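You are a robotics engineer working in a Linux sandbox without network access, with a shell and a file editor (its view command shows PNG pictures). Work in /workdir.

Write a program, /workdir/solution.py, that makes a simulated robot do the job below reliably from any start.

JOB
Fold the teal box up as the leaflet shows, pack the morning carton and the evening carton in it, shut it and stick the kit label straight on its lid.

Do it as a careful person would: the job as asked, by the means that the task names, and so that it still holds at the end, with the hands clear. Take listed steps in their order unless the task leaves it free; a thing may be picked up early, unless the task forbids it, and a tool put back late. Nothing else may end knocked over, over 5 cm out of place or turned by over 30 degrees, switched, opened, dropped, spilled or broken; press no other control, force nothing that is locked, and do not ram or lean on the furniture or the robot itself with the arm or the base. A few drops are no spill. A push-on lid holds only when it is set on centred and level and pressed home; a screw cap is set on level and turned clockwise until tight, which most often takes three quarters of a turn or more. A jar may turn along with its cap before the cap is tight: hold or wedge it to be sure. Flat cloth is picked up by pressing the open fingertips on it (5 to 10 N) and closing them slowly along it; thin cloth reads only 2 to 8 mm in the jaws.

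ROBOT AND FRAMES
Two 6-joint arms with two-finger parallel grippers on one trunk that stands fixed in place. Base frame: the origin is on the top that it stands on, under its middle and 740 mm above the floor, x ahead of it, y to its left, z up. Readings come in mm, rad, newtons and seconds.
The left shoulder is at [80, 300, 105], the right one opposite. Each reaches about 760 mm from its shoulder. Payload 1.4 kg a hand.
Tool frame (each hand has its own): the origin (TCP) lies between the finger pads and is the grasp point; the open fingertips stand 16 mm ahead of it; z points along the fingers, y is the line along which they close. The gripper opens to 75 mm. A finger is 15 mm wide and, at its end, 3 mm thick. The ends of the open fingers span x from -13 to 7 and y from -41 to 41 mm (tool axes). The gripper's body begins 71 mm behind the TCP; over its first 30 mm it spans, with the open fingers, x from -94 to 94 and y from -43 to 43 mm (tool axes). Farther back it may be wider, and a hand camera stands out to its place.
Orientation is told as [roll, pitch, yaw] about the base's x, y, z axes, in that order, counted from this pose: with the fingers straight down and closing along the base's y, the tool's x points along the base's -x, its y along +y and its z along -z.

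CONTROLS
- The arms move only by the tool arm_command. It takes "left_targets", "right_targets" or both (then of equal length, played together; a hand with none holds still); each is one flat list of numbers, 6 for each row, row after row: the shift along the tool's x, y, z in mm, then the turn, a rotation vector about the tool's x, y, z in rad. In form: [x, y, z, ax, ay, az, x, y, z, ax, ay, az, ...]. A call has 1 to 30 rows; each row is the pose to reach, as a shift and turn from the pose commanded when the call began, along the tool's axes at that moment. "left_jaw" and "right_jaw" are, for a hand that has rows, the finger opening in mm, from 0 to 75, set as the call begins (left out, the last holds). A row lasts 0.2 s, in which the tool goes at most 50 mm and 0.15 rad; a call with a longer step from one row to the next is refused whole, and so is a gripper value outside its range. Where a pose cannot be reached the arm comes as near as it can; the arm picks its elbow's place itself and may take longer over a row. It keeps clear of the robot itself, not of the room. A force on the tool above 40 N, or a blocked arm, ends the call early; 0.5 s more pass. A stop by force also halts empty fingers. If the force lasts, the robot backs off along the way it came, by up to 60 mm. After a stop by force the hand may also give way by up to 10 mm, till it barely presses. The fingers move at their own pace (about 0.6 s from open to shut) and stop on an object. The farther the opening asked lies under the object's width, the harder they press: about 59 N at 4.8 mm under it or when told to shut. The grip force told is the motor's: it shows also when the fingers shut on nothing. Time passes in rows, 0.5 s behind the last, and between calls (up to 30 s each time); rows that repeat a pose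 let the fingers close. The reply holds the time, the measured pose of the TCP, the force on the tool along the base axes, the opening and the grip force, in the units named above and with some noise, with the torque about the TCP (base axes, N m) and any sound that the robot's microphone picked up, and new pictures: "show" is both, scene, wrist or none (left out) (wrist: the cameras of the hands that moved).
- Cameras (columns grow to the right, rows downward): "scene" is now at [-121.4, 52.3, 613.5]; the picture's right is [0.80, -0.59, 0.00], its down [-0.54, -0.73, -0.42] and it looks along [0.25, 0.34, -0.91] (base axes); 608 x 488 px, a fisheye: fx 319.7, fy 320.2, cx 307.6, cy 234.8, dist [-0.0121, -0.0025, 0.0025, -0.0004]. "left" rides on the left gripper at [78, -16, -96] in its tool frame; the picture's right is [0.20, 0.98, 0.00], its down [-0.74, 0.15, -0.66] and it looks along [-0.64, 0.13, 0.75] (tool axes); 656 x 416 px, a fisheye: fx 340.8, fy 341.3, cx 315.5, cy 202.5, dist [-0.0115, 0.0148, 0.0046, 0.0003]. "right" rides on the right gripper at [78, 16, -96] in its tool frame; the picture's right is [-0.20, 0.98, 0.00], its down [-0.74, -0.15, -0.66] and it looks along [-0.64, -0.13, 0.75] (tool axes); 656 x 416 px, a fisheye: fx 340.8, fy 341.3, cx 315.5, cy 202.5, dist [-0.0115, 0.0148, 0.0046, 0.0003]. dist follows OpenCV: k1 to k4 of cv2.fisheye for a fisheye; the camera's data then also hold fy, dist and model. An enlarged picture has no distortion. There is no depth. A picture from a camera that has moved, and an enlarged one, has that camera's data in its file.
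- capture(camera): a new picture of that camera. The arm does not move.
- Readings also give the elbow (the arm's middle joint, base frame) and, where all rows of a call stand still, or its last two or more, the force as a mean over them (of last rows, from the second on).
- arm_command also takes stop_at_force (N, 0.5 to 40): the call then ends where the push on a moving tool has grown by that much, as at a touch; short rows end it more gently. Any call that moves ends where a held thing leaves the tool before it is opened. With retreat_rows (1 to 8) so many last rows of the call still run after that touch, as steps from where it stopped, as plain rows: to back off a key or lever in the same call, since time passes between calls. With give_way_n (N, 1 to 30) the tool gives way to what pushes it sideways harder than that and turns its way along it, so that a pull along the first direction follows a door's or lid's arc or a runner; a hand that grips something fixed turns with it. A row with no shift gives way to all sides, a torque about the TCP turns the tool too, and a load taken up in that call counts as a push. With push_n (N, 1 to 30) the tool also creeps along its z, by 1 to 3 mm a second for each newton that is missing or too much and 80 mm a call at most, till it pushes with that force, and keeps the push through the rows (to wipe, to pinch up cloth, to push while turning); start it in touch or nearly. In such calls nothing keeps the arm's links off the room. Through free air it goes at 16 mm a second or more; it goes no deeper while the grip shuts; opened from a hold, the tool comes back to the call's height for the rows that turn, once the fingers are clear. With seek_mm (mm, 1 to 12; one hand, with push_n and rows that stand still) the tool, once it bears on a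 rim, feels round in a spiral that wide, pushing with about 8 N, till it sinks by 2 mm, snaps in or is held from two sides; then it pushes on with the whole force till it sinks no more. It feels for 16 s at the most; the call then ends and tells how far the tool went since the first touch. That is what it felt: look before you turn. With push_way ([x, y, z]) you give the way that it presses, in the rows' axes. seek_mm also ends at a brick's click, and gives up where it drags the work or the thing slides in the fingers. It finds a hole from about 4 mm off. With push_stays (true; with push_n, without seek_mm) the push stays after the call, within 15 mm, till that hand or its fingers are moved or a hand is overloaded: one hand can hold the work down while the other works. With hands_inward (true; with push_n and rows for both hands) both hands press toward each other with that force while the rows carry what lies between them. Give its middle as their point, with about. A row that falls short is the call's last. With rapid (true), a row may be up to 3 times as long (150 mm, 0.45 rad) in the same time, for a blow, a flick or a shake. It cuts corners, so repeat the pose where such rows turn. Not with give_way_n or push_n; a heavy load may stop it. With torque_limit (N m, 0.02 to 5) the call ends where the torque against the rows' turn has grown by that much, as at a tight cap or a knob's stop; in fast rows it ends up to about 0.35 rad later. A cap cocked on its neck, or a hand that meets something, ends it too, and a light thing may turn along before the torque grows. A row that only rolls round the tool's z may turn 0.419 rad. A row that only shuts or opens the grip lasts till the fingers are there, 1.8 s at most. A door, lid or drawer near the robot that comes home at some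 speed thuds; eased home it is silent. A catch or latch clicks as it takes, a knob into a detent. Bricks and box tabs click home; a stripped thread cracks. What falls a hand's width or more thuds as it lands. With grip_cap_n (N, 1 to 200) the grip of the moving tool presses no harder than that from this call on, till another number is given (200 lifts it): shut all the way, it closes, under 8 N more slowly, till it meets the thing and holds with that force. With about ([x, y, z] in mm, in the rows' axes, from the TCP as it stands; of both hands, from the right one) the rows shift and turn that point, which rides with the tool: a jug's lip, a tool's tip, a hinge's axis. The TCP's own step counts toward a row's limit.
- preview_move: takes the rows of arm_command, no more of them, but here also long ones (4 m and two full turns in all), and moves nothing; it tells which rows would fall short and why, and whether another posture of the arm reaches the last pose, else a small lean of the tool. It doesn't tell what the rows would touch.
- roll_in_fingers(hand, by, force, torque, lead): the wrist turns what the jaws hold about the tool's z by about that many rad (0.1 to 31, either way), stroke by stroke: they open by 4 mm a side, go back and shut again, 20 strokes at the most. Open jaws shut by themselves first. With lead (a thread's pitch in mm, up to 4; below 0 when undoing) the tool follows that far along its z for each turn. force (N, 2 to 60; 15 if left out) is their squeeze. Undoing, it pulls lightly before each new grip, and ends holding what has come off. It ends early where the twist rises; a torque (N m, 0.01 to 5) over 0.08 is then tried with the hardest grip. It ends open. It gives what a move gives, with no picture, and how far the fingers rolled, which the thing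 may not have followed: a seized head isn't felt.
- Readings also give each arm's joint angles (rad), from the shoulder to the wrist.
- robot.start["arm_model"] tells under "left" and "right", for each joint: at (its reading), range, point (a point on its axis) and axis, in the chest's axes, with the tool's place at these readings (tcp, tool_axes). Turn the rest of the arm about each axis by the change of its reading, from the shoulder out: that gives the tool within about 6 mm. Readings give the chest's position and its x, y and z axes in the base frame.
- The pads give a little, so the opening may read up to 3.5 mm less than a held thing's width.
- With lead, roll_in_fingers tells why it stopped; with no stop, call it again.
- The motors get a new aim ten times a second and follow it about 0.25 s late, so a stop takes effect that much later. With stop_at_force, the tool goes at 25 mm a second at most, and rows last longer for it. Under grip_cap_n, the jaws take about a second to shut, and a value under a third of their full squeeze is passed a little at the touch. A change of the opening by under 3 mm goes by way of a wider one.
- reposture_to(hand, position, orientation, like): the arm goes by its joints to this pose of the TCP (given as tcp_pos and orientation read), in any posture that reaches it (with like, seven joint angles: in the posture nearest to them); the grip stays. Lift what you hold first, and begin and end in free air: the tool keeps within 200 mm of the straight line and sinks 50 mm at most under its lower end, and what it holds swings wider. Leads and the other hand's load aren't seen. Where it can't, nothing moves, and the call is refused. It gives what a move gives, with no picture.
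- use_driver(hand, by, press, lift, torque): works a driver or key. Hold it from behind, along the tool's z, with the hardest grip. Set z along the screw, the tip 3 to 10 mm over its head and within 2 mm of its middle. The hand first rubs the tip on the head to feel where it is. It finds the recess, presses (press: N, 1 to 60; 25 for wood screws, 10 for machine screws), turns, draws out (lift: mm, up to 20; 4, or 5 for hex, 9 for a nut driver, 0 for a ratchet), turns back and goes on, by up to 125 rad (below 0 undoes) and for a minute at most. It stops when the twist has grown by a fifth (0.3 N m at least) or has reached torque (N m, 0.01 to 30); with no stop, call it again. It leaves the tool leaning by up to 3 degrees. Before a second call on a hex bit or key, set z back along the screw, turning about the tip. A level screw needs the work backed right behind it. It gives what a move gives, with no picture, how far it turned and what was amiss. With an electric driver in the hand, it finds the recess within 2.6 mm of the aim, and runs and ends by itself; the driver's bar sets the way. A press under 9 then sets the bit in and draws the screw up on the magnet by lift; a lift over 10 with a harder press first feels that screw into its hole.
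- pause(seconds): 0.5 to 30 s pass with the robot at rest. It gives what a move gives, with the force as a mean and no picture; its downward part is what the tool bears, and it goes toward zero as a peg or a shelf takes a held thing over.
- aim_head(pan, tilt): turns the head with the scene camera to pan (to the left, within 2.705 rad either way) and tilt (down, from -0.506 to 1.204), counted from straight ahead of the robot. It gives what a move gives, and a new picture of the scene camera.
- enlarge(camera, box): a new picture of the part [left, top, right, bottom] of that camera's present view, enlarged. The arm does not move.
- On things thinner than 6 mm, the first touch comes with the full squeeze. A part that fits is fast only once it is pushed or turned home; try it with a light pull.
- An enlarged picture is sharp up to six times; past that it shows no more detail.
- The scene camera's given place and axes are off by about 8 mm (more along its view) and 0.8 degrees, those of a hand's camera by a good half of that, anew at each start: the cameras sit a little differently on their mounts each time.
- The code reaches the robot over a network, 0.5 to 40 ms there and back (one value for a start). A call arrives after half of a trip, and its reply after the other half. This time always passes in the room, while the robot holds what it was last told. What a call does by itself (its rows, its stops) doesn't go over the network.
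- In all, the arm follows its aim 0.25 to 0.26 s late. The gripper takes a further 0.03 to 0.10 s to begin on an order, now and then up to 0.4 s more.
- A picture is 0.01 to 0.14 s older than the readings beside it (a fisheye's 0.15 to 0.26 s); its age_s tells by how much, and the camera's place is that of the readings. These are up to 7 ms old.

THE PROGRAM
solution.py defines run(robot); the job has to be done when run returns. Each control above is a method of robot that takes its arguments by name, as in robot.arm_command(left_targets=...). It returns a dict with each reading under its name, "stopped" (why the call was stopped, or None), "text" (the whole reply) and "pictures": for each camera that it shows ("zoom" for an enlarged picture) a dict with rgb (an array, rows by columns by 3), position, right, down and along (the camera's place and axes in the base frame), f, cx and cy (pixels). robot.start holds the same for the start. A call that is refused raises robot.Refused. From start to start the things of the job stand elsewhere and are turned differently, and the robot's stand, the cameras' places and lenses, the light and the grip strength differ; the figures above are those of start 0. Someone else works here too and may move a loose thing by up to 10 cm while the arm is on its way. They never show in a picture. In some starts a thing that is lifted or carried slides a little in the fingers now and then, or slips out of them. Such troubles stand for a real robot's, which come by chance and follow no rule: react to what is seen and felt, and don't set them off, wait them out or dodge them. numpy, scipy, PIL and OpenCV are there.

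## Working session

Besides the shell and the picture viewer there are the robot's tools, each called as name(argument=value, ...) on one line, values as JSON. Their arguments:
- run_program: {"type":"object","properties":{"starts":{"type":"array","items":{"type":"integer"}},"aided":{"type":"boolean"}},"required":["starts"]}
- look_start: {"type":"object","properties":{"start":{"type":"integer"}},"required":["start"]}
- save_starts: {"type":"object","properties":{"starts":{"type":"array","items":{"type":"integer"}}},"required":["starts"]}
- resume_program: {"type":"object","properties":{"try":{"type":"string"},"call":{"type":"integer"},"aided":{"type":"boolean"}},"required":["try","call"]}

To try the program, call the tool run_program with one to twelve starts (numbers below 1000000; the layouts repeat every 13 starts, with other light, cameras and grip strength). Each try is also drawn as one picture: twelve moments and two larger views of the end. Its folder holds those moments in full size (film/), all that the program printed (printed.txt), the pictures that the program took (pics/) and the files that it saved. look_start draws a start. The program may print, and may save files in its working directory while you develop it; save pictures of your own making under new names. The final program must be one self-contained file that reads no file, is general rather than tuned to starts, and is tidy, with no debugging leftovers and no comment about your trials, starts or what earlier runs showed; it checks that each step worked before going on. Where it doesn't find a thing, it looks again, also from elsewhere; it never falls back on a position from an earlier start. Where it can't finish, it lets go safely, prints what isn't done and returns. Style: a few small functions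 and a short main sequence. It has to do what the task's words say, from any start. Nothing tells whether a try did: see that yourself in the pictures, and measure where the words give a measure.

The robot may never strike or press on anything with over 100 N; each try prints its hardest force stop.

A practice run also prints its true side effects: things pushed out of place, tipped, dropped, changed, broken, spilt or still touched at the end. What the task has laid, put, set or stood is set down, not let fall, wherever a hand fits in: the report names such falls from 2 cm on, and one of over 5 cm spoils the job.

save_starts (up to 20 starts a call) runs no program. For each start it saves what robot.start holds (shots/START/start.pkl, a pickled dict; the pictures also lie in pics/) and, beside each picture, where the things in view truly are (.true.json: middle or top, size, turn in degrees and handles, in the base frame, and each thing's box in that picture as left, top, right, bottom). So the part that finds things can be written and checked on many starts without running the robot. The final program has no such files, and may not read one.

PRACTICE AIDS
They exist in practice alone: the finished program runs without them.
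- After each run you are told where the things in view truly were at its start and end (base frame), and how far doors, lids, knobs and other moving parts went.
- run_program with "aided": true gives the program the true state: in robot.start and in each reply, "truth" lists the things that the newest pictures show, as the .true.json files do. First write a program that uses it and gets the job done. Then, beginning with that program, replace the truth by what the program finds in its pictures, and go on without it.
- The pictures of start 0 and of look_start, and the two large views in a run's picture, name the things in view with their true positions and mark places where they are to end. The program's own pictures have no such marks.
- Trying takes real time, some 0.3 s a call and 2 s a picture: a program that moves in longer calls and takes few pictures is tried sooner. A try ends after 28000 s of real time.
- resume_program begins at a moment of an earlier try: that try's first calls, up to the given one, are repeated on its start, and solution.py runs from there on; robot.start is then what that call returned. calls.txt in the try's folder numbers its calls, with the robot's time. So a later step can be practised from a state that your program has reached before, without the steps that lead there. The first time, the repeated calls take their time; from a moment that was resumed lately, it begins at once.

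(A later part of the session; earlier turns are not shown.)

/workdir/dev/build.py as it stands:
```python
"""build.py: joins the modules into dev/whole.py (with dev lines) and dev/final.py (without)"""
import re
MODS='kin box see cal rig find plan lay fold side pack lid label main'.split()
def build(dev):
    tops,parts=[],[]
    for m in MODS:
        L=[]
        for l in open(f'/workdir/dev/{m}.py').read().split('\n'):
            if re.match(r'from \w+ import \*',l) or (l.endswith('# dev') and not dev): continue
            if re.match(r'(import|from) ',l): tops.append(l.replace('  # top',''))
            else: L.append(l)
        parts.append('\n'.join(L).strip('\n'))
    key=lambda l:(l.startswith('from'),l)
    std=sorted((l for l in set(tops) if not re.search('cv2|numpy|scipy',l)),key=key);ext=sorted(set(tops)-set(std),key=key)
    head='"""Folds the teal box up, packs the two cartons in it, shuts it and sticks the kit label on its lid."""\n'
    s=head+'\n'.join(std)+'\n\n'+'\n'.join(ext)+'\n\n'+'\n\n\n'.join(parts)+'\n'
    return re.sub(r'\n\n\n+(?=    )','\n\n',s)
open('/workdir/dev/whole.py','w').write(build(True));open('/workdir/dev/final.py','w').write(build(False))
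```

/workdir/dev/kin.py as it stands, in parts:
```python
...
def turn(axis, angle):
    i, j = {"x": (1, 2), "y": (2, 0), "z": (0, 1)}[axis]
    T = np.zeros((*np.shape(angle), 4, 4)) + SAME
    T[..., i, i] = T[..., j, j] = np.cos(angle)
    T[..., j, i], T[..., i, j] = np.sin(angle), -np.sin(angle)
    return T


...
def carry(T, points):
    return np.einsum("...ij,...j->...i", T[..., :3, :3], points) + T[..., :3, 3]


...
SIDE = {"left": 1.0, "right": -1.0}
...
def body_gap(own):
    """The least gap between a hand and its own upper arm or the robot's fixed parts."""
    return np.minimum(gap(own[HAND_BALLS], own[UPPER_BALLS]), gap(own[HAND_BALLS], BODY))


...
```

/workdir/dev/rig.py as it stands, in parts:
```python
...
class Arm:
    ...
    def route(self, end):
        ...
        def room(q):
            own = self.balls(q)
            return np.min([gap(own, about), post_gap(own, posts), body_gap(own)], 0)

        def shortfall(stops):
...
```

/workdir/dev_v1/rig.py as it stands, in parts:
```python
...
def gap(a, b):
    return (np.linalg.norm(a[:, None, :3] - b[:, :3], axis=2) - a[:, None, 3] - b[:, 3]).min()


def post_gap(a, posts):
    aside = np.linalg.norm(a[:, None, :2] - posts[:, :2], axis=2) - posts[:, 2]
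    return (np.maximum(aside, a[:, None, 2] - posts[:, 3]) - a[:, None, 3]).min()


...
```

```bash
cd /workdir/dev; sed -i 's/if m.min()<.02: s.flag(f.LIMIT {h} J{1+m.argmin()}.,m.min())/if m.min()<.02: s.flag(f"LIMIT {h} J{1+m.argmin()}",m.min())\n                if m.min()<-1: print(np.round(s.rig.arms[h].joints(np.array([T for T,_ in paths[s.rig.arms[h]]]))[::2]*100).astype(int).T)/' fake.py; python3 fake.py 10
```

```text
10 [83] follow 41.0 [-0.7  0.7  0.3]: Rcam/Rupper 3.6
[[ -29  -27  -25  -23  -22  295  296  298  300  301  -12  -11   -3    5   13   21   29   37   45]
 [ -37  -49  -61  -73  -86  -39  -24   -9  -30  -51  -95  -86  -78  -71  -63  -56  -48  -41  -33]
 [ 172  168  164  160  156  160  159  159  167  176  183  196  208  220  232  245  257  269  281]
 [ 107  103   98   94   89  369  375  381  387  392   29   13    5   -4  -12  -20  -29  -37  -45]
 [ 156  155  153  152  150  166  167  169  166  163  154  157  150  143  136  129  122  115  108]
 [  -1   -2   -4   -5   -7  306  304  303 -314 -302   25   37   47   57   67   77   87   97  107]]
[[ -29  -27  -25  -23  -22  295  296  298  300  301  -12  -11   -3    5   13   21   29   37   45]
 [ -37  -49  -61  -73  -86  -39  -24   -9  -30  -51  -95  -86  -78  -71  -63  -56  -48  -41  -33]
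 [ 172  168  164  160  156  160  159  159  167  176  183  196  208  220  232  245  257  269  281]
 [ 107  103   98   94   89  369  375  381  387  392   29   13    5   -4  -12  -20  -29  -37  -45]
 [ 156  155  153  152  150  166  167  169  166  163  154  157  150  143  136  129  122  115  108]
 [  -1   -2   -4   -5   -7  306  304  303 -314 -302   25   37   47   57   67   77   87   97  107]]
[[ -29  -27  -25  -23  -22  295  296  298  300  301  -12  -11   -3    5   13   21   29   37   45]
 [ -37  -49  -61  -73  -86  -39  -24   -9  -30  -51  -95  -86  -78  -71  -63  -56  -48  -41  -33]
 [ 172  168  164  160  156  160  159  159  167  176  183  196  208  220  232  245  257  269  281]
 [ 107  103   98   94   89  369  375  381  387  392   29   13    5   -4  -12  -20  -29  -37  -45]
 [ 156  155  153  152  150  166  167  169  166  163  154  157  150  143  136  129  122  115  108]
 [  -1   -2   -4   -5   -7  306  304  303 -314 -302   25   37   47   57   67   77   87   97  107]]
[[ -29  -27  -25  -23  -22  295  296  298  300  301  -12  -11   -3    5   13   21   29   37   45]
 [ -37  -49  -61  -73  -86  -39  -24   -9  -30  -51  -95  -86  -78  -71  -63  -56  -48  -41  -33]
 [ 172  168  164  160  156  160  159  159  167  176  183  196  208  220  232  245  257  269  281]
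 [ 107  103   98   94   89  369  375  381  387  392   29   13    5   -4  -12  -20  -29  -37  -45]
 [ 156  155  153  152  150  166  167  169  166  163  154  157  150  143  136  129  122  115  108]
 [  -1   -2   -4   -5   -7  306  304  303 -314 -302   25   37   47   57   67   77   87   97  107]]
[[ -29  -27  -25  -23  -22  295  296  298  300  301  -12  -11   -3    5   13   21   29   37   45]
 [ -37  -49  -61  -73  -86  -39  -24   -9  -30  -51  -95  -86  -78  -71  -63  -56  -48  -41  -33]
 [ 172  168  164  160  156  160  159  159  167  176  183  196  208  220  232  245  257  269  281]
 [ 107  103   98   94   89  369  375  381  387  392   29   13    5   -4  -12  -20  -29  -37  -45]
 [ 156  155  153  152  150  166  167  169  166  163  154  157  150  143  136  129  122  115  108]
 [  -1   -2   -4   -5   -7  306  304  303 -314 -302   25   37   47   57   67   77   87   97  107]]
10 [122] wedged: LIMIT left J4 -2.4, STEP left -0.25
[[  96   82   69   55   42   28   26   24 -292 -294 -300    4   -5  -15  -25]
 [  36   18   -1  -19  -38  -56  -67  -77  -52  -39  -42  -81  -66  -52  -38]
 [ 139  144  150  155  161  166  162  159  160  159  159  157  162  167  172]
 [ 131  131  131  131  131  131  127  122  335  341  344  110  110  110  109]
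 [ 154  148  142  136  130  124  132  139  167  160  156  158  157  157  157]
 [ -27  -23  -18  -14   -9   -5    2    8 -299 -293 -292   17   12    7    2]]
[[  96   82   69   55   42   28   26   24 -292 -294 -300    4   -5  -15  -25]
 [  36   18   -1  -19  -38  -56  -67  -77  -52  -39  -42  -81  -66  -52  -38]
 [ 139  144  150  155  161  166  162  159  160  159  159  157  162  167  172]
 [ 131  131  131  131  131  131  127  122  335  341  344  110  110  110  109]
 [ 154  148  142  136  130  124  132  139  167  160  156  158  157  157  157]
 [ -27  -23  -18  -14   -9   -5    2    8 -299 -293 -292   17   12    7    2]]
[[  96   82   69   55   42   28   26   24 -292 -294 -300    4   -5  -15  -25]
 [  36   18   -1  -19  -38  -56  -67  -77  -52  -39  -42  -81  -66  -52  -38]
 [ 139  144  150  155  161  166  162  159  160  159  159  157  162  167  172]
 [ 131  131  131  131  131  131  127  122  335  341  344  110  110  110  109]
 [ 154  148  142  136  130  124  132  139  167  160  156  158  157  157  157]
 [ -27  -23  -18  -14   -9   -5    2    8 -299 -293 -292   17   12    7    2]]
10 [199] >> fold_wing left 15: LIMIT right J4 -1.9, STEP right -0.22
10 calls 281 time 779 box [286.5 -20.   -1.7]
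```

```bash
cd /workdir/dev; sed -i '/if m.min()<-1: print/d' fake.py; python3 - <<'E'
s=open('rig.py').read()
s=s.replace('''            return np.min([gap(own, about), post_gap(own, posts), body_gap(own)], 0)
''','''            reach = carry(turn("z", SIDE[self.hand] * q[:, 0]), own[:, 1, :3] - [60, 300 * SIDE[self.hand], 0])[:, 0]
            return np.min([gap(own, about), post_gap(own, posts), body_gap(own) + 8, reach - 25], 0)
''')
open('rig.py','w').write(s)
E
python3 build.py; cat > fk.sh <<'E'
#!/bin/sh
cd /workdir/dev; python3 build.py; export OMP_NUM_THREADS=1
python3 fake.py $1 $3 > /tmp/a.txt 2>&1 & python3 fake.py $2 $3 > /tmp/b.txt 2>&1; wait; cat /tmp/a.txt /tmp/b.txt | cut -c1-170
for n in $(echo $1,$2 | tr , ' '); do echo -n "$n: "; grep -E '>>|better|goal|grasp|tight' /tmp/fake_start$n/out.txt | awk '{if($2==">>"){if(p!="")printf "%s; ",p; n=$3; p=($5<6)?n" "$4" "$5:""} else if($2=="better"){p=($4<6)?n" "$3" "$4:""} else if($2=="tight") printf "tight%s@%s; ",$4,$1; else if($3<8||($2=="grasp"&&NF>5&&$3<55)) printf "%s %s; ",$2,$3} END{print p}'; done
E
time sh fk.sh 0,1,2,3,4,5,6 7,8,9,10,11,12
```

```text
0 [32] gripped: Rm6/pole -17, Rw4/pole -5.1, Rmot/pole 0.1
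0 [82] gripped: Lf-4/Lupper 0.4, Lpla/Lupper 2.7, Lf-3/Lupper 3.3
0 calls 274 time 760 box [260.6  88.2  -1.6]
1 [32] gripped: Lm6/pole -12, Lw4/pole 0.1, Lmot/pole 3.7
1 [130] gripped: Rcam/Rupper -6.8, Rsta/Rupper 3.7
1 [143] rolled: Rcam/Rupper 1.2
1 calls 317 time 875 box [233.8 -74.   -1.7]
2 [32] gripped: Lcam/pole -11, Lsta/pole -5.9, Lw4/pole 3
2 [83] gripped: Rf+4/Rupper -13, Rf+3/Rupper -10, Rpla/Rupper -6.5, Rf+2/Rupper -2.3
2 [101] slid [ 207.5  -73.6 -128. ]: Rcam/Rupper -20, Rcam/footR -8.4, Rsta/Rupper -7.2
2 [111] slid [ 248.  -213.   -84.3]: Rcam/Rupper -30, Rcam/footR -20, Rsta/Rupper -18, Rsta/footR -0.6
2 [119] gripped: Rpla/Rupper -12, Rf+4/Rupper -6.4, Rf+3/Rupper -6.4, Rf+2/Rupper -1.6, LIMIT right J6 -0.67, Rmot/Rupper 2.3
2 [210] slid [ 196.8 -297.3  -68.2]: Rcam/footR -26, Rsta/footR -19, Rsta/Rupper -2.4
2 [214] follow 101.0 [0.3 0.7 0.4]: ARMS Lm5/Rup -4.1, ARMS Lm5/Rel 0.2
2 [215] follow 158.0 [ 0.8  0.8 -0.2]: ARMS Lm5/Rup -21
2 [218] >> fold_wing right -136: ARMS Lm5/Rup -22, ARMS Lm5/Rel 0.7
2 [228] clamped: ARMS Lm5/Rup -35, Lm5/footR -32, Lcam/table -29, ARMS Lw4/Rup -28, Lf+2/table -12, Lsta/table -7.5, Lf-2/table -6.9
2 [231] follow 43.0 [-28.   -8.3  19.1]: ARMS Lm5/Rup -27, LIMIT right J4 -0.13
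TROUBLE the right hand is stuck
2 calls 231 time 638 box [ 203.4 -291.1   -1.2]
3 [32] gripped: Rm5/pole -22, Rw4/pole -21, Rm6/pole -20, Rmot/pole -16, Rpla/pole -10, Rf+4/pole -8.4, Rf+3/pole -5.6
3 [58] gripped: Lcam/Lupper -5.6, Lsta/Lupper 1.6, Lcam/footL 3
3 calls 282 time 793 box [249.3  81.9  -1.7]
4 [8] bite: Rcam/label 0.7
4 [9] lifted: Rcam/label 2
4 [14] follow 21.0 [-0.  -0.9  0.1]: Rcam/label -7.8
4 [23] >> bend_front left 1: LIMIT right J4 0.0089
4 [32] >> raise_back left -28: Lcam/pole 2.1
4 [37] gripped: Lcam/pole -32, Lsta/pole -19, LIMIT left J1 -0.013
4 [39] slid [ 136.5 -175.3  -79.1]: Lcam/pole -1
4 [41] slid [ 188.7 -135.9  -67.4]: Lcam/pole 1.6
4 [49] follow 69.0 [-0.2 -0.7  0. ]: Lcam/pole -23, Lsta/pole -10
4 [63] gripped: Lcam/pole -28, Lsta/pole -13
4 [89] gripped: Rf+4/Rupper -2.7, Rf+3/Rupper -0.1, Rpla/Rupper 1.7
4 [268] hand sees label 1.00 [ 0. -0.  0.]: ARMS Lst/Rup -18
4 [269] scooped: ARMS Lst/Rup -26
4 [273] label 1.00 [0. 0. 0.]: ARMS Lst/Rup -12
4 calls 286 time 791 box [269.  -42.5  -1.5]
5 [32] gripped: Rm5/pole -12, Rpla/pole -2.3, Rf+4/pole -0.4, Rf+3/pole 2.4
5 calls 287 time 809 box [235.   78.5  -1.3]
6 [37] gripped: Lm6/pole -40, Lw4/pole -33, Lmot/pole -30, Lpla/pole -23, Lm5/pole -16, Lf-4/pole -8.1, Lsta/pole -4.6
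6 [49] follow 69.0 [-0.2 -0.7  0. ]: Lcam/pole 0.8
6 [63] gripped: Lcam/pole -4.4, Lsta/pole 2.4
6 [89] gripped: Rf+4/Rupper -4.4, Rf+3/Rupper -4, Rpla/Rupper 2.3, Rf+2/Rupper 2.7
6 [267] hand sees label 1.00 [-0.  0.  0.]: ARMS Lca/Rup -7.5
6 [268] scooped: ARMS Lca/Rup -30, ARMS Lst/Rup -17
6 [272] label 1.00 [0. 0. 0.]: ARMS Lca/Rup -20, ARMS Lst/Rup -19, ARMS Lm5/Rca -13, Lcam/footR -11, LIMIT left J3 -0.25, Lsta/footR 1.1, Lf+2/table 2.8
6 calls 285 time 781 box [273.2 -85.7  -1.4]
7 [32] gripped: Rm5/pole -11, Rm6/pole -6.8, Rw4/pole -5.8, Rmot/pole -3.2, Rpla/pole 0.5, Rf+4/pole 2.4
7 calls 279 time 790 box [217.5  64.8  -1.4]
8 [23] pinched: ARMS Lm5/Rel 3.8
8 [46] gripped: Lcam/pole -13, Lsta/pole 1.8
8 [50] slid [  99.  -148.2  -55.2]: Lcam/pole -18, Lsta/pole -6.9
8 [52] tight route 21: LIMIT left J1 -0.067
8 [60] gripped: Rpla/Rupper -53, Rmot/Rupper -46, Rf-4/Rupper -42, Rf-0/footR -42, Rf+3/footR -42, Rf-2/Rupper -41, Rf-3/Rupper -38
8 [64] follow 41.0 [-0.5  0.6  0.2]: Lcam/pole -21, Lsta/pole -7.9, Lpla/pole -6.9, Lm6/pole -6.7, Lw4/pole -5.1, LIMIT left J1 -0.026
8 [65] follow 95.0 [-0.4 -0.8  0.1]: Lsta/pole -12, Lcam/pole 0.8
8 [66] follow 150.0 [ 0.3 -0.6 -0.1]: Lcam/pole -12, Lsta/pole -9.7
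8 [69] >> fold_back_ear left -182: Lsta/pole -17, Lcam/pole -9.9
8 [71] slid [  73.4 -112.4  -86.4]: Rpla/Rupper -34, Rsta/Rupper -33, Rcam/footR -23, Rcam/Rupper -20, Rf+4/Rupper -17, Rf+3/Rupper -17, Rf+2/Rupper -9.9
8 [74] follow 43.0 [-0.7 -0.6  0.2]: Lf+1/label -19, Lf-1/label -15, Lf-0/label -15, Lf+2/label -14, Lf+0/label -14, Lcam/pole -9.4, Lf-2/label -4.1
8 [75] follow 101.0 [0.  0.5 0.4]: Lcam/pole -6.9
8 [76] follow 158.0 [ 0.6  0.5 -0.1]: Lpla/pole -7.9, Lm5/pole -4.1, Lcam/polefoot 2.1, Lw4/pole 3.7
8 [79] >> fold_front_ear right -219: Lpla/pole -8.6, Lm5/pole -7.4, Lcam/pole -6.6, Lw4/pole -0.6, Lm6/pole 0.1, Lcam/polefoot 3.3, Lsta/pole 3.7
8 [81] slid [ 75.3 -89.8 -36.5]: Rsta/Rupper -35, Rcam/Rupper -24, Rcam/footR -23, Rsta/footR -2.7, LIMIT right J1 -0.11, Rpla/Rupper 2
8 [89] gripped: Lm6/pole -30, Lw4/pole -27, Rpla/Rupper -26, Rf+4/Rupper -18, Rf+3/Rupper -13, Lpla/pole -13, Lf-2/table -12
8 [99] slid [ 116.3 -111.2  -31.7]: Lm6/pole -3.7, Lw4/pole -1.6, LIMIT left J1 -0.017, Lpla/pole 3.2
8 [115] down: LIMIT left J1 0.017
8 [121] slid [ 220.7 -159.5  -53.2]: Lcam/pole 2.9
8 [129] gripped: Rf+2/Rupper -7.9, Rf+3/Rupper -7.5, Rf+4/Rupper -6.9, Rpla/Rupper -1.8, ARMS Lm5/Rup -1, LIMIT right J6 -0.32, Rf+1/Rupper 1.5
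TROUBLE the left arm finds no free way
8 calls 129 time 378 box [ 220.7 -159.5   -0.9]
9 [32] gripped: Lm6/pole -26, Lw4/pole -20, Lsta/pole -4.5, Lmot/pole 2.3
9 [42] follow 69.0 [-0.2 -0.7 -0. ]: Lm6/pole 3.8
9 [56] gripped: Lm6/pole -1.9
9 [102] slid [ 217.4  -65.9 -127. ]: Rcam/Rupper -10, Rcam/footR -3.6, Rsta/Rupper 2
9 [112] slid [ 241.5 -117.5  -93.2]: Rcam/Rupper -3.5, Rcam/footR 3
9 [120] gripped: Rcam/Rupper -9, Rsta/Rupper 0, Rcam/footR 2.9
9 [133] rolled: Lf+0/label 3.4
9 [151] >> raise_side right -9: Rcam/Rupper -6.9, Rsta/Rupper 1.7, Rcam/footR 2.9
9 calls 294 time 812 box [251.2 -97.3  -1.5]
10 [83] follow 41.0 [-0.7  0.7  0.3]: Rcam/Rupper 3.6
10 calls 279 time 766 box [282.6 -23.3  -1.7]
11 [32] >> raise_back right -27: Lf-0/polefoot 3.2, Lf-3/pole 3.7, Lf-4/pole 3.7
11 [37] gripped: Lf-4/pole -31, Lf-3/pole -31, Lpla/pole -27, Lm5/pole -20, Lf-2/pole -18, Llum/pole -8.6, Lf-1/pole -3.7
11 [49] follow 69.0 [-0.2 -0.7  0. ]: Lcam/pole -17, Lsta/pole -12
11 [63] gripped: Lcam/pole -20, Lsta/pole -15
11 [274] scooped: Rf+0/label -3
11 calls 291 time 791 box [288.5 -83.7  -1.6]
12 [32] gripped: Rm5/pole -7.6, Rpla/pole 1.1, Rw4/pole 2, Rm6/pole 2.9, Rf+4/pole 3
12 calls 280 time 793 box [236.9  79.5  -1.3]
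0: tight15@[142]; tight22@[196]; 
1: fold_front_ear left -3; close_first_side right -13; raise_side left -13; tight17@[221]; 
2: close_first_side left 4; tight23@[228]; 
3: tight16@[152]; 
4: goal -8; bend_back right -5; bend_front left 1; 
5: grasp 0; 
6: tight12@[149]; grasp -2; 
7: tight24@[123]; 
8: tight15@[27]; tight13@[40]; tight21@[52]; tight8@[53]; tight24@[60]; fold_front_ear left -73; fold_back_ear left -38; fold_front_ear right -18; raise_side right -11; tight34@[129]; close_first_side right -38
9: tight13@[144]; close_first_side left -1; 
10: tight20@[116]; tight17@[191]; 
11: goal -6; bend_back left -5; bend_front left -4; tight16@[151]; grasp -8; 
12: grasp -1; 
real	3m16.183s
user	6m6.091s
sys	0m1.187s
```

```bash
cd /workdir; ls dev; wc -l dev/*.py
```

```text
__pycache__
ana.py
box.py
build.py
cal.py
cal_10.pkl
cal_23.pkl
calls.py
f1.py
f2.py
f3.py
fake.py
final.py
find.py
fk.sh
fold.py
geo.py
kin.py
lab.py
label.py
lay.py
lid.py
main.py
mont.py
old
old2
p1.py
p2.py
p3.py
p4.py
p5.py
pack.py
plan.py
probes.pkl
rig.py
rig0.py
saves
see.py
show.py
side.py
tf.py
use.sh
v1.py
v2.py
whole.py
    40 dev/ana.py
    75 dev/box.py
    18 dev/build.py
    65 dev/cal.py
     7 dev/calls.py
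    30 dev/f1.py
    28 dev/f2.py
    19 dev/f3.py
    78 dev/fake.py
  1785 dev/final.py
    96 dev/find.py
   187 dev/fold.py
    56 dev/geo.py
   201 dev/kin.py
    73 dev/lab.py
   106 dev/label.py
   122 dev/lay.py
    80 dev/lid.py
   156 dev/main.py
    26 dev/mont.py
    29 dev/p1.py
     9 dev/p2.py
    19 dev/p3.py
    18 dev/p4.py
    17 dev/p5.py
    62 dev/pack.py
    91 dev/plan.py
   253 dev/rig.py
    29 dev/rig0.py
   219 dev/see.py
     6 dev/show.py
   117 dev/side.py
    10 dev/tf.py
    35 dev/v1.py
    10 dev/v2.py
  1831 dev/whole.py
  6003 total
```

```bash
cd /workdir/dev; cat kin.py box.py
```

```text
import itertools
from functools import cached_property

import cv2
import numpy as np
from scipy.ndimage import map_coordinates, median_filter
from scipy.optimize import least_squares
from scipy.spatial.transform import Rotation

# ---- Poses: 4 x 4 matrices in millimetres, singly or stacked ----

X, Y, Z = np.eye(3)
SAME = np.eye(4)


def turn(axis, angle):
    i, j = {"x": (1, 2), "y": (2, 0), "z": (0, 1)}[axis]
    T = np.zeros((*np.shape(angle), 4, 4)) + SAME
    T[..., i, i] = T[..., j, j] = np.cos(angle)
    T[..., j, i], T[..., i, j] = np.sin(angle), -np.sin(angle)
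    return T


def shift(x=0.0, y=0.0, z=0.0):
    T = np.zeros((*np.broadcast(x, y, z).shape, 4, 4)) + SAME
    T[..., 0, 3], T[..., 1, 3], T[..., 2, 3] = x, y, z
    return T


def place(x, y, yaw):
    return shift(x, y) @ turn("z", yaw)


def place_of(T):
    return np.stack([T[..., 0, 3], T[..., 1, 3], np.arctan2(T[..., 1, 0], T[..., 0, 0])], -1)


def hinged(point, axis, degrees):
    return shift(*point) @ turn(axis, np.radians(degrees)) @ shift(*np.negative(point))


def frame(R, p):
    T = np.eye(4)
    T[:3, :3], T[:3, 3] = R, p
    return T


def inverse(T):
    return np.linalg.inv(T)


def carry(T, points):
    return np.einsum("...ij,...j->...i", T[..., :3, :3], points) + T[..., :3, 3]


def length(v):
    return np.sqrt(np.einsum("...i,...i", v, v))


def unit(v):
    return v / length(v)[..., None]


def ray(flat, up, degrees):
    """The direction that has turned by so much from flat toward up."""
    return np.cos(np.radians(degrees)) * flat + np.sin(np.radians(degrees)) * up


def aim(p, z, x):
    """The pose at p with its z along z and its x as near to x as may be."""
    y = unit(np.cross(z, x))
    return frame(np.c_[np.cross(y, unit(z)), y, unit(z)], p)


def to_row(T):
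    return np.concatenate([T[..., :3, 3], Rotation.from_matrix(T[..., :3, :3]).as_rotvec()], -1)


def from_row(row):
    return frame(Rotation.from_rotvec(row[3:6]).as_matrix(), row[:3])


def between(A, B, step, swing=0.085, least=1):
    """Poses on the straight way from A, which is left out, to B."""
    row = to_row(inverse(A) @ B)
    n = int(np.ceil(max(length(row[:3]) / step, length(row[3:]) / swing, least, 1)))
    return [A @ from_row(row * (i + 1) / n) for i in range(n)]


def grid(*ranges):
    """All combinations of the values, one flat array for each range."""
    return [axis.ravel() for axis in np.meshgrid(*ranges)]


def best(options):
    return max(options, key=lambda option: option[0])


# ---- The arms' build ----

SIDE = {"left": 1.0, "right": -1.0}
DOWN = np.diag([-1.0, 1.0, -1.0])
UPPER_ARM, FOREARM, FOREARM_BEND = 264.0, np.hypot(245.0, 60.0), np.arctan2(60.0, 245.0)
WRIST, HAND, CRANK = 74.0, 166.3, 44.0
LOW = np.array([-2.0, -1.536, 0.6, -1.536, 0.035, -2.059])
HIGH = np.array([1.85, 2.059, 3.054, 1.536, 3.107, 2.059])
STIFFNESS = np.array([80.0, 80.0, 80.0, 10.0, 10.0, 10.0])
FRICTION = np.array([0.003, 0.0105, 0.010, 0.005, 0.007, 0.006])
TIP, CORNER = (0.5, 0.0, 16.0), (5.8, 0.0, 16.0)
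# Balls that cover the hand, the forearm and the upper arm: link, middle and radius.
BALLS = np.array([(4, -18, 0, -28, 26), (3, 0, 0, 0, 37), (2, 74, 0, 68, 36), (2, 12, 0, 16, 44), (4, 82, -15, -107, 18),
                  (4, -44, 0, -115, 38), *((4, x, y, -74, r) for x, r in ((-77, 24), (-11, 30)) for y in (-25, 25)),
                  *((1, x, 0, 60, 40) for x in (65, 130, 195)), (1, 0, 0, 0, 55),
                  *((0, 0, 0, z, 41) for z in (200, 150, 100, 50)), (0, 0, 0, 0, 50)], float)
HAND_BALLS, UPPER_BALLS = np.s_[..., :10, :], np.s_[..., 14:19, :]
# The same for the arms' feet and for the head's mast: middle and radius.
BODY = np.array([*((60, y, z, r) for y in (300, -300) for z, r in ((70, 64), (0, 88))), (0, 0, 15, 55),
                 *((24 - 0.31 * z, 0, z, 28) for z in range(70, 400, 30))], float)


def links(hand, q):
    """Frames of shoulder, elbow, wrist, hand root and tool at the joint angles q."""
    s, q = SIDE[hand], np.moveaxis(q, -1, 0)
    shoulder = shift(60, 300 * s, 105) @ turn("z", -s * q[0]) @ shift(20) @ turn("y", q[1])
    elbow = shoulder @ shift(z=UPPER_ARM) @ turn("y", q[2] - np.pi / 2)
    wrist = elbow @ shift(245, 0, 60) @ turn("y", q[3])
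    root = wrist @ shift(WRIST) @ turn("z", s * (q[4] - np.pi / 2))
    tool = root @ turn("x", -s * q[5]) @ (shift(HAND, 0, -CRANK) @ turn("y", np.pi / 2))
    return shoulder, elbow, wrist, root, tool


def forward(hand, q):
    return links(hand, q)[-1]


def joints(hand, T):
    """Joint angles that put the tool at T, whether or not they lie within their ranges."""
    s = SIDE[hand]
    x, y, z = np.moveaxis(carry(T, [-CRANK, 0, -HAND]) - [60, 300 * s, 105], -1, 0)
    R = turn("z", -np.arctan2(y, x)) @ T
    swing, pitch = np.arcsin(np.clip(R[..., 1, 2], -1, 1)), np.arctan2(R[..., 0, 2], R[..., 2, 2]) % (2 * np.pi) - np.pi / 2
    out, up = np.hypot(x, y) - 20 - WRIST * np.cos(pitch), z + WRIST * np.sin(pitch)
    bend = np.arccos(np.clip((out**2 + up**2 - UPPER_ARM**2 - FOREARM**2) / (2 * UPPER_ARM * FOREARM), -1, 1))
    lean = np.arctan2(out, up) - np.arctan2(FOREARM * np.sin(bend), UPPER_ARM + FOREARM * np.cos(bend))
    elbow, R = bend + FOREARM_BEND, turn("z", -swing) @ turn("y", -pitch) @ R
    roll = np.arctan2(R[..., 1, 0], -R[..., 2, 0])
    return np.stack([-s * np.arctan2(y, x), lean, elbow, pitch - lean - elbow + np.pi / 2, np.pi / 2 + s * swing, -s * roll], -1)


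def levers(hand, q):
    """How the fingertips move with each joint, in metres for a radian."""
    shoulder, elbow, wrist, root, tool = (F[..., :3, :] for F in links(hand, q))
    s, foot = SIDE[hand], shoulder[..., 3] * Z + [60, 300 * SIDE[hand], 0]
    axes = np.stack([-s * unit(foot * Z), shoulder[..., 1], elbow[..., 1], wrist[..., 1], s * root[..., 2], -s * root[..., 0]], -2)
    pivots = np.stack([foot] + [F[..., 3] for F in (shoulder, elbow, wrist, root, root)], -2)
    return 1e-3 * np.cross(axes, carry(tool, TIP)[..., None, :] - pivots)


def give(hand, q, push):
    """How far the soft joints give way when the fingertips exert a force."""
    return np.einsum("...ij,...j->...i", levers(hand, q), push) / STIFFNESS


def balls(hand, q, more=()):
    """Middles and radii of the balls that cover an arm."""
    table = np.vstack([BALLS, *more])
    middles = carry(np.stack(links(hand, q), -3)[..., table[:, 0].astype(int), :, :], table[:, 1:4] * [1, SIDE[hand], 1])
    return as_balls(middles, table[:, 4:])


def as_balls(points, radius=0):
    return np.concatenate([points, 0 * points[..., :1] + radius], -1)


def gap(a, b):
    a, b = a[..., :, None, :], b[..., None, :, :]
    return (length(a[..., :3] - b[..., :3]) - a[..., 3] - b[..., 3]).min((-1, -2))


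def body_gap(own):
    """The least gap between a hand and its own upper arm or the robot's fixed parts."""
    return np.minimum(gap(own[HAND_BALLS], own[UPPER_BALLS]), gap(own[HAND_BALLS], BODY))


def post_gap(a, posts):
    """The least gap between balls and upright cylinders, which are given by x, y, radius and height."""
    a = a[..., None, :]
    return (np.maximum(length(a[..., :2] - posts[:, :2]) - posts[:, 2], a[..., 2] - posts[:, 3]) - a[..., 3]).min((-1, -2), initial=999)


def leeway(q):
    """The joints' least distance from their limits, reckoned as millimetres of room."""
    return 200 * (np.minimum(q - LOW, HIGH - q).min(-1) - 0.02)


def rpy_pose(p, rpy):
    return frame(Rotation.from_euler("xyz", rpy).as_matrix() @ DOWN, p)


def pose_rpy(T):
    return Rotation.from_matrix(T[:3, :3] @ DOWN).as_euler("xyz")
from kin import *

# ---- The box: its x points to its right side, its y to the lid; folds are angles in degrees ----

CARD, LID_TOP = 3.0, 60.0
# Panels of the flat blank: parent, direction from the crease, distance of the crease, corners counter-clockwise.
# The middle panels give their right half alone. The base's angle is the whole box's tilt about its back edge.
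MIDDLE_PANELS = {
    "base": (None, (0, 1), 51.5, [(88.2, -51.5), (88.2, 51.5)]),
    "front": ("base", (0, -1), 51.5, [(85, -110.3), (85, -51.5)]),
    "back": ("base", (0, 1), 51.5, [(85, 51.5), (85, 110.5)]),
    "lid": ("back", (0, 1), 110.5, [(76.6, 110.5), (76.6, 210)]),
    "tuck": ("lid", (0, 1), 210, [(72.8, 210), (72.8, 242.5), (71.2, 250), (66.8, 256.4), (60.4, 260.7), (52.8, 262.3)]),
}
SIDE_PANELS = {
    "outer": ("base", 88.2, [(88.2, -53), (147.3, -53), (147.3, 53), (88.2, 53)]),
    "top": ("outer", 147.3, [(147.3, -49), (154.1, -48.6), (154.1, 48.6), (147.3, 49)]),
    "inner": ("top", 154.1, [(154.1, -48.6), (210.5, -45.7), (210.5, 45.7), (154.1, 48.6)]),
    "front ear": ("front", 85, [(85, -108), (107, -106.7), (131.1, -92.5), (131.1, -58.5), (127.5, -54.8), (85, -54.8)]),
    "back ear": ("back", 85, [(85, 54.8), (127.5, 54.8), (131.1, 58.5), (131.1, 92.5), (107, 106.7), (85, 108)]),
    "wing": ("lid", 76.6, [(76.6, 112.5), (84, 113.3), (92, 117), (102, 124), (111, 133), (120, 144), (127, 155.3),
                           (127, 186), (76.6, 203.5)]),
}


def list_panels():
    panels = {name: (parent, way, at, half + [(-x, y) for x, y in half[::-1]])
              for name, (parent, way, at, half) in MIDDLE_PANELS.items()}
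    for side, s in (("right", 1), ("left", -1)):
        for name, (parent, at, corners) in SIDE_PANELS.items():
            parent = f"{side} {parent}" if parent in SIDE_PANELS else parent
            panels[f"{side} {name}"] = (parent, (s, 0), at, [(s * x, y) for x, y in corners[::s]])
    return panels


def list_rims(step=5.0):
    """Points along all panels' edges: the panel's number, the point and the edge's direction, which corners lack."""
    rims = []
    for number, (*_, corners) in enumerate(PANELS.values()):
        ring = np.c_[corners, np.zeros(len(corners))]
        for a, b in zip(ring, np.roll(ring, -1, 0)):
            n = max(1, int(length(b - a) / step))
            rims += [(number, a + t * (b - a), unit(b - a) * (t > 0)) for t in np.r_[0, (np.arange(n) + 0.5) / n]]
    return [np.array(column) for column in zip(*rims)]


def draw_blank():
    numbers = np.full((600, 600), 255, np.uint8)
    for number, (*_, corners) in enumerate(PANELS.values()):
        cv2.fillConvexPoly(numbers, np.round(corners).astype(np.int32) + 300, number)
    return numbers


PANELS = list_panels()
BLANK = draw_blank()
RIM_PANEL, RIM_POINT, RIM_WAY = list_rims()
RIM_CORNER = ~RIM_WAY.any(1)
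CREASES = np.array([shift(dx * at, dy * at, CARD / 2) @ turn("z", np.arctan2(-dx, dy)) for _, (dx, dy), at, _ in PANELS.values()])


def panel_at(points):
    x, y, _ = np.moveaxis(np.clip(np.round(points) + 300, 0, 599).astype(int), -1, 0)
    return BLANK[y, x]


def panel_frames(folds):
    """Where each panel's flat coordinates have gone."""
    frames, bends = {}, CREASES @ turn("x", np.radians([folds.get(name, 0) for name in PANELS])) @ inverse(CREASES)
    for name, bend in zip(PANELS, bends):
        frames[name] = frames.get(PANELS[name][0], SAME) @ bend
    return frames


def folded(folds, panels=RIM_PANEL, points=RIM_POINT):
    return carry(np.array(list(panel_frames(folds).values()))[panels], points)
```

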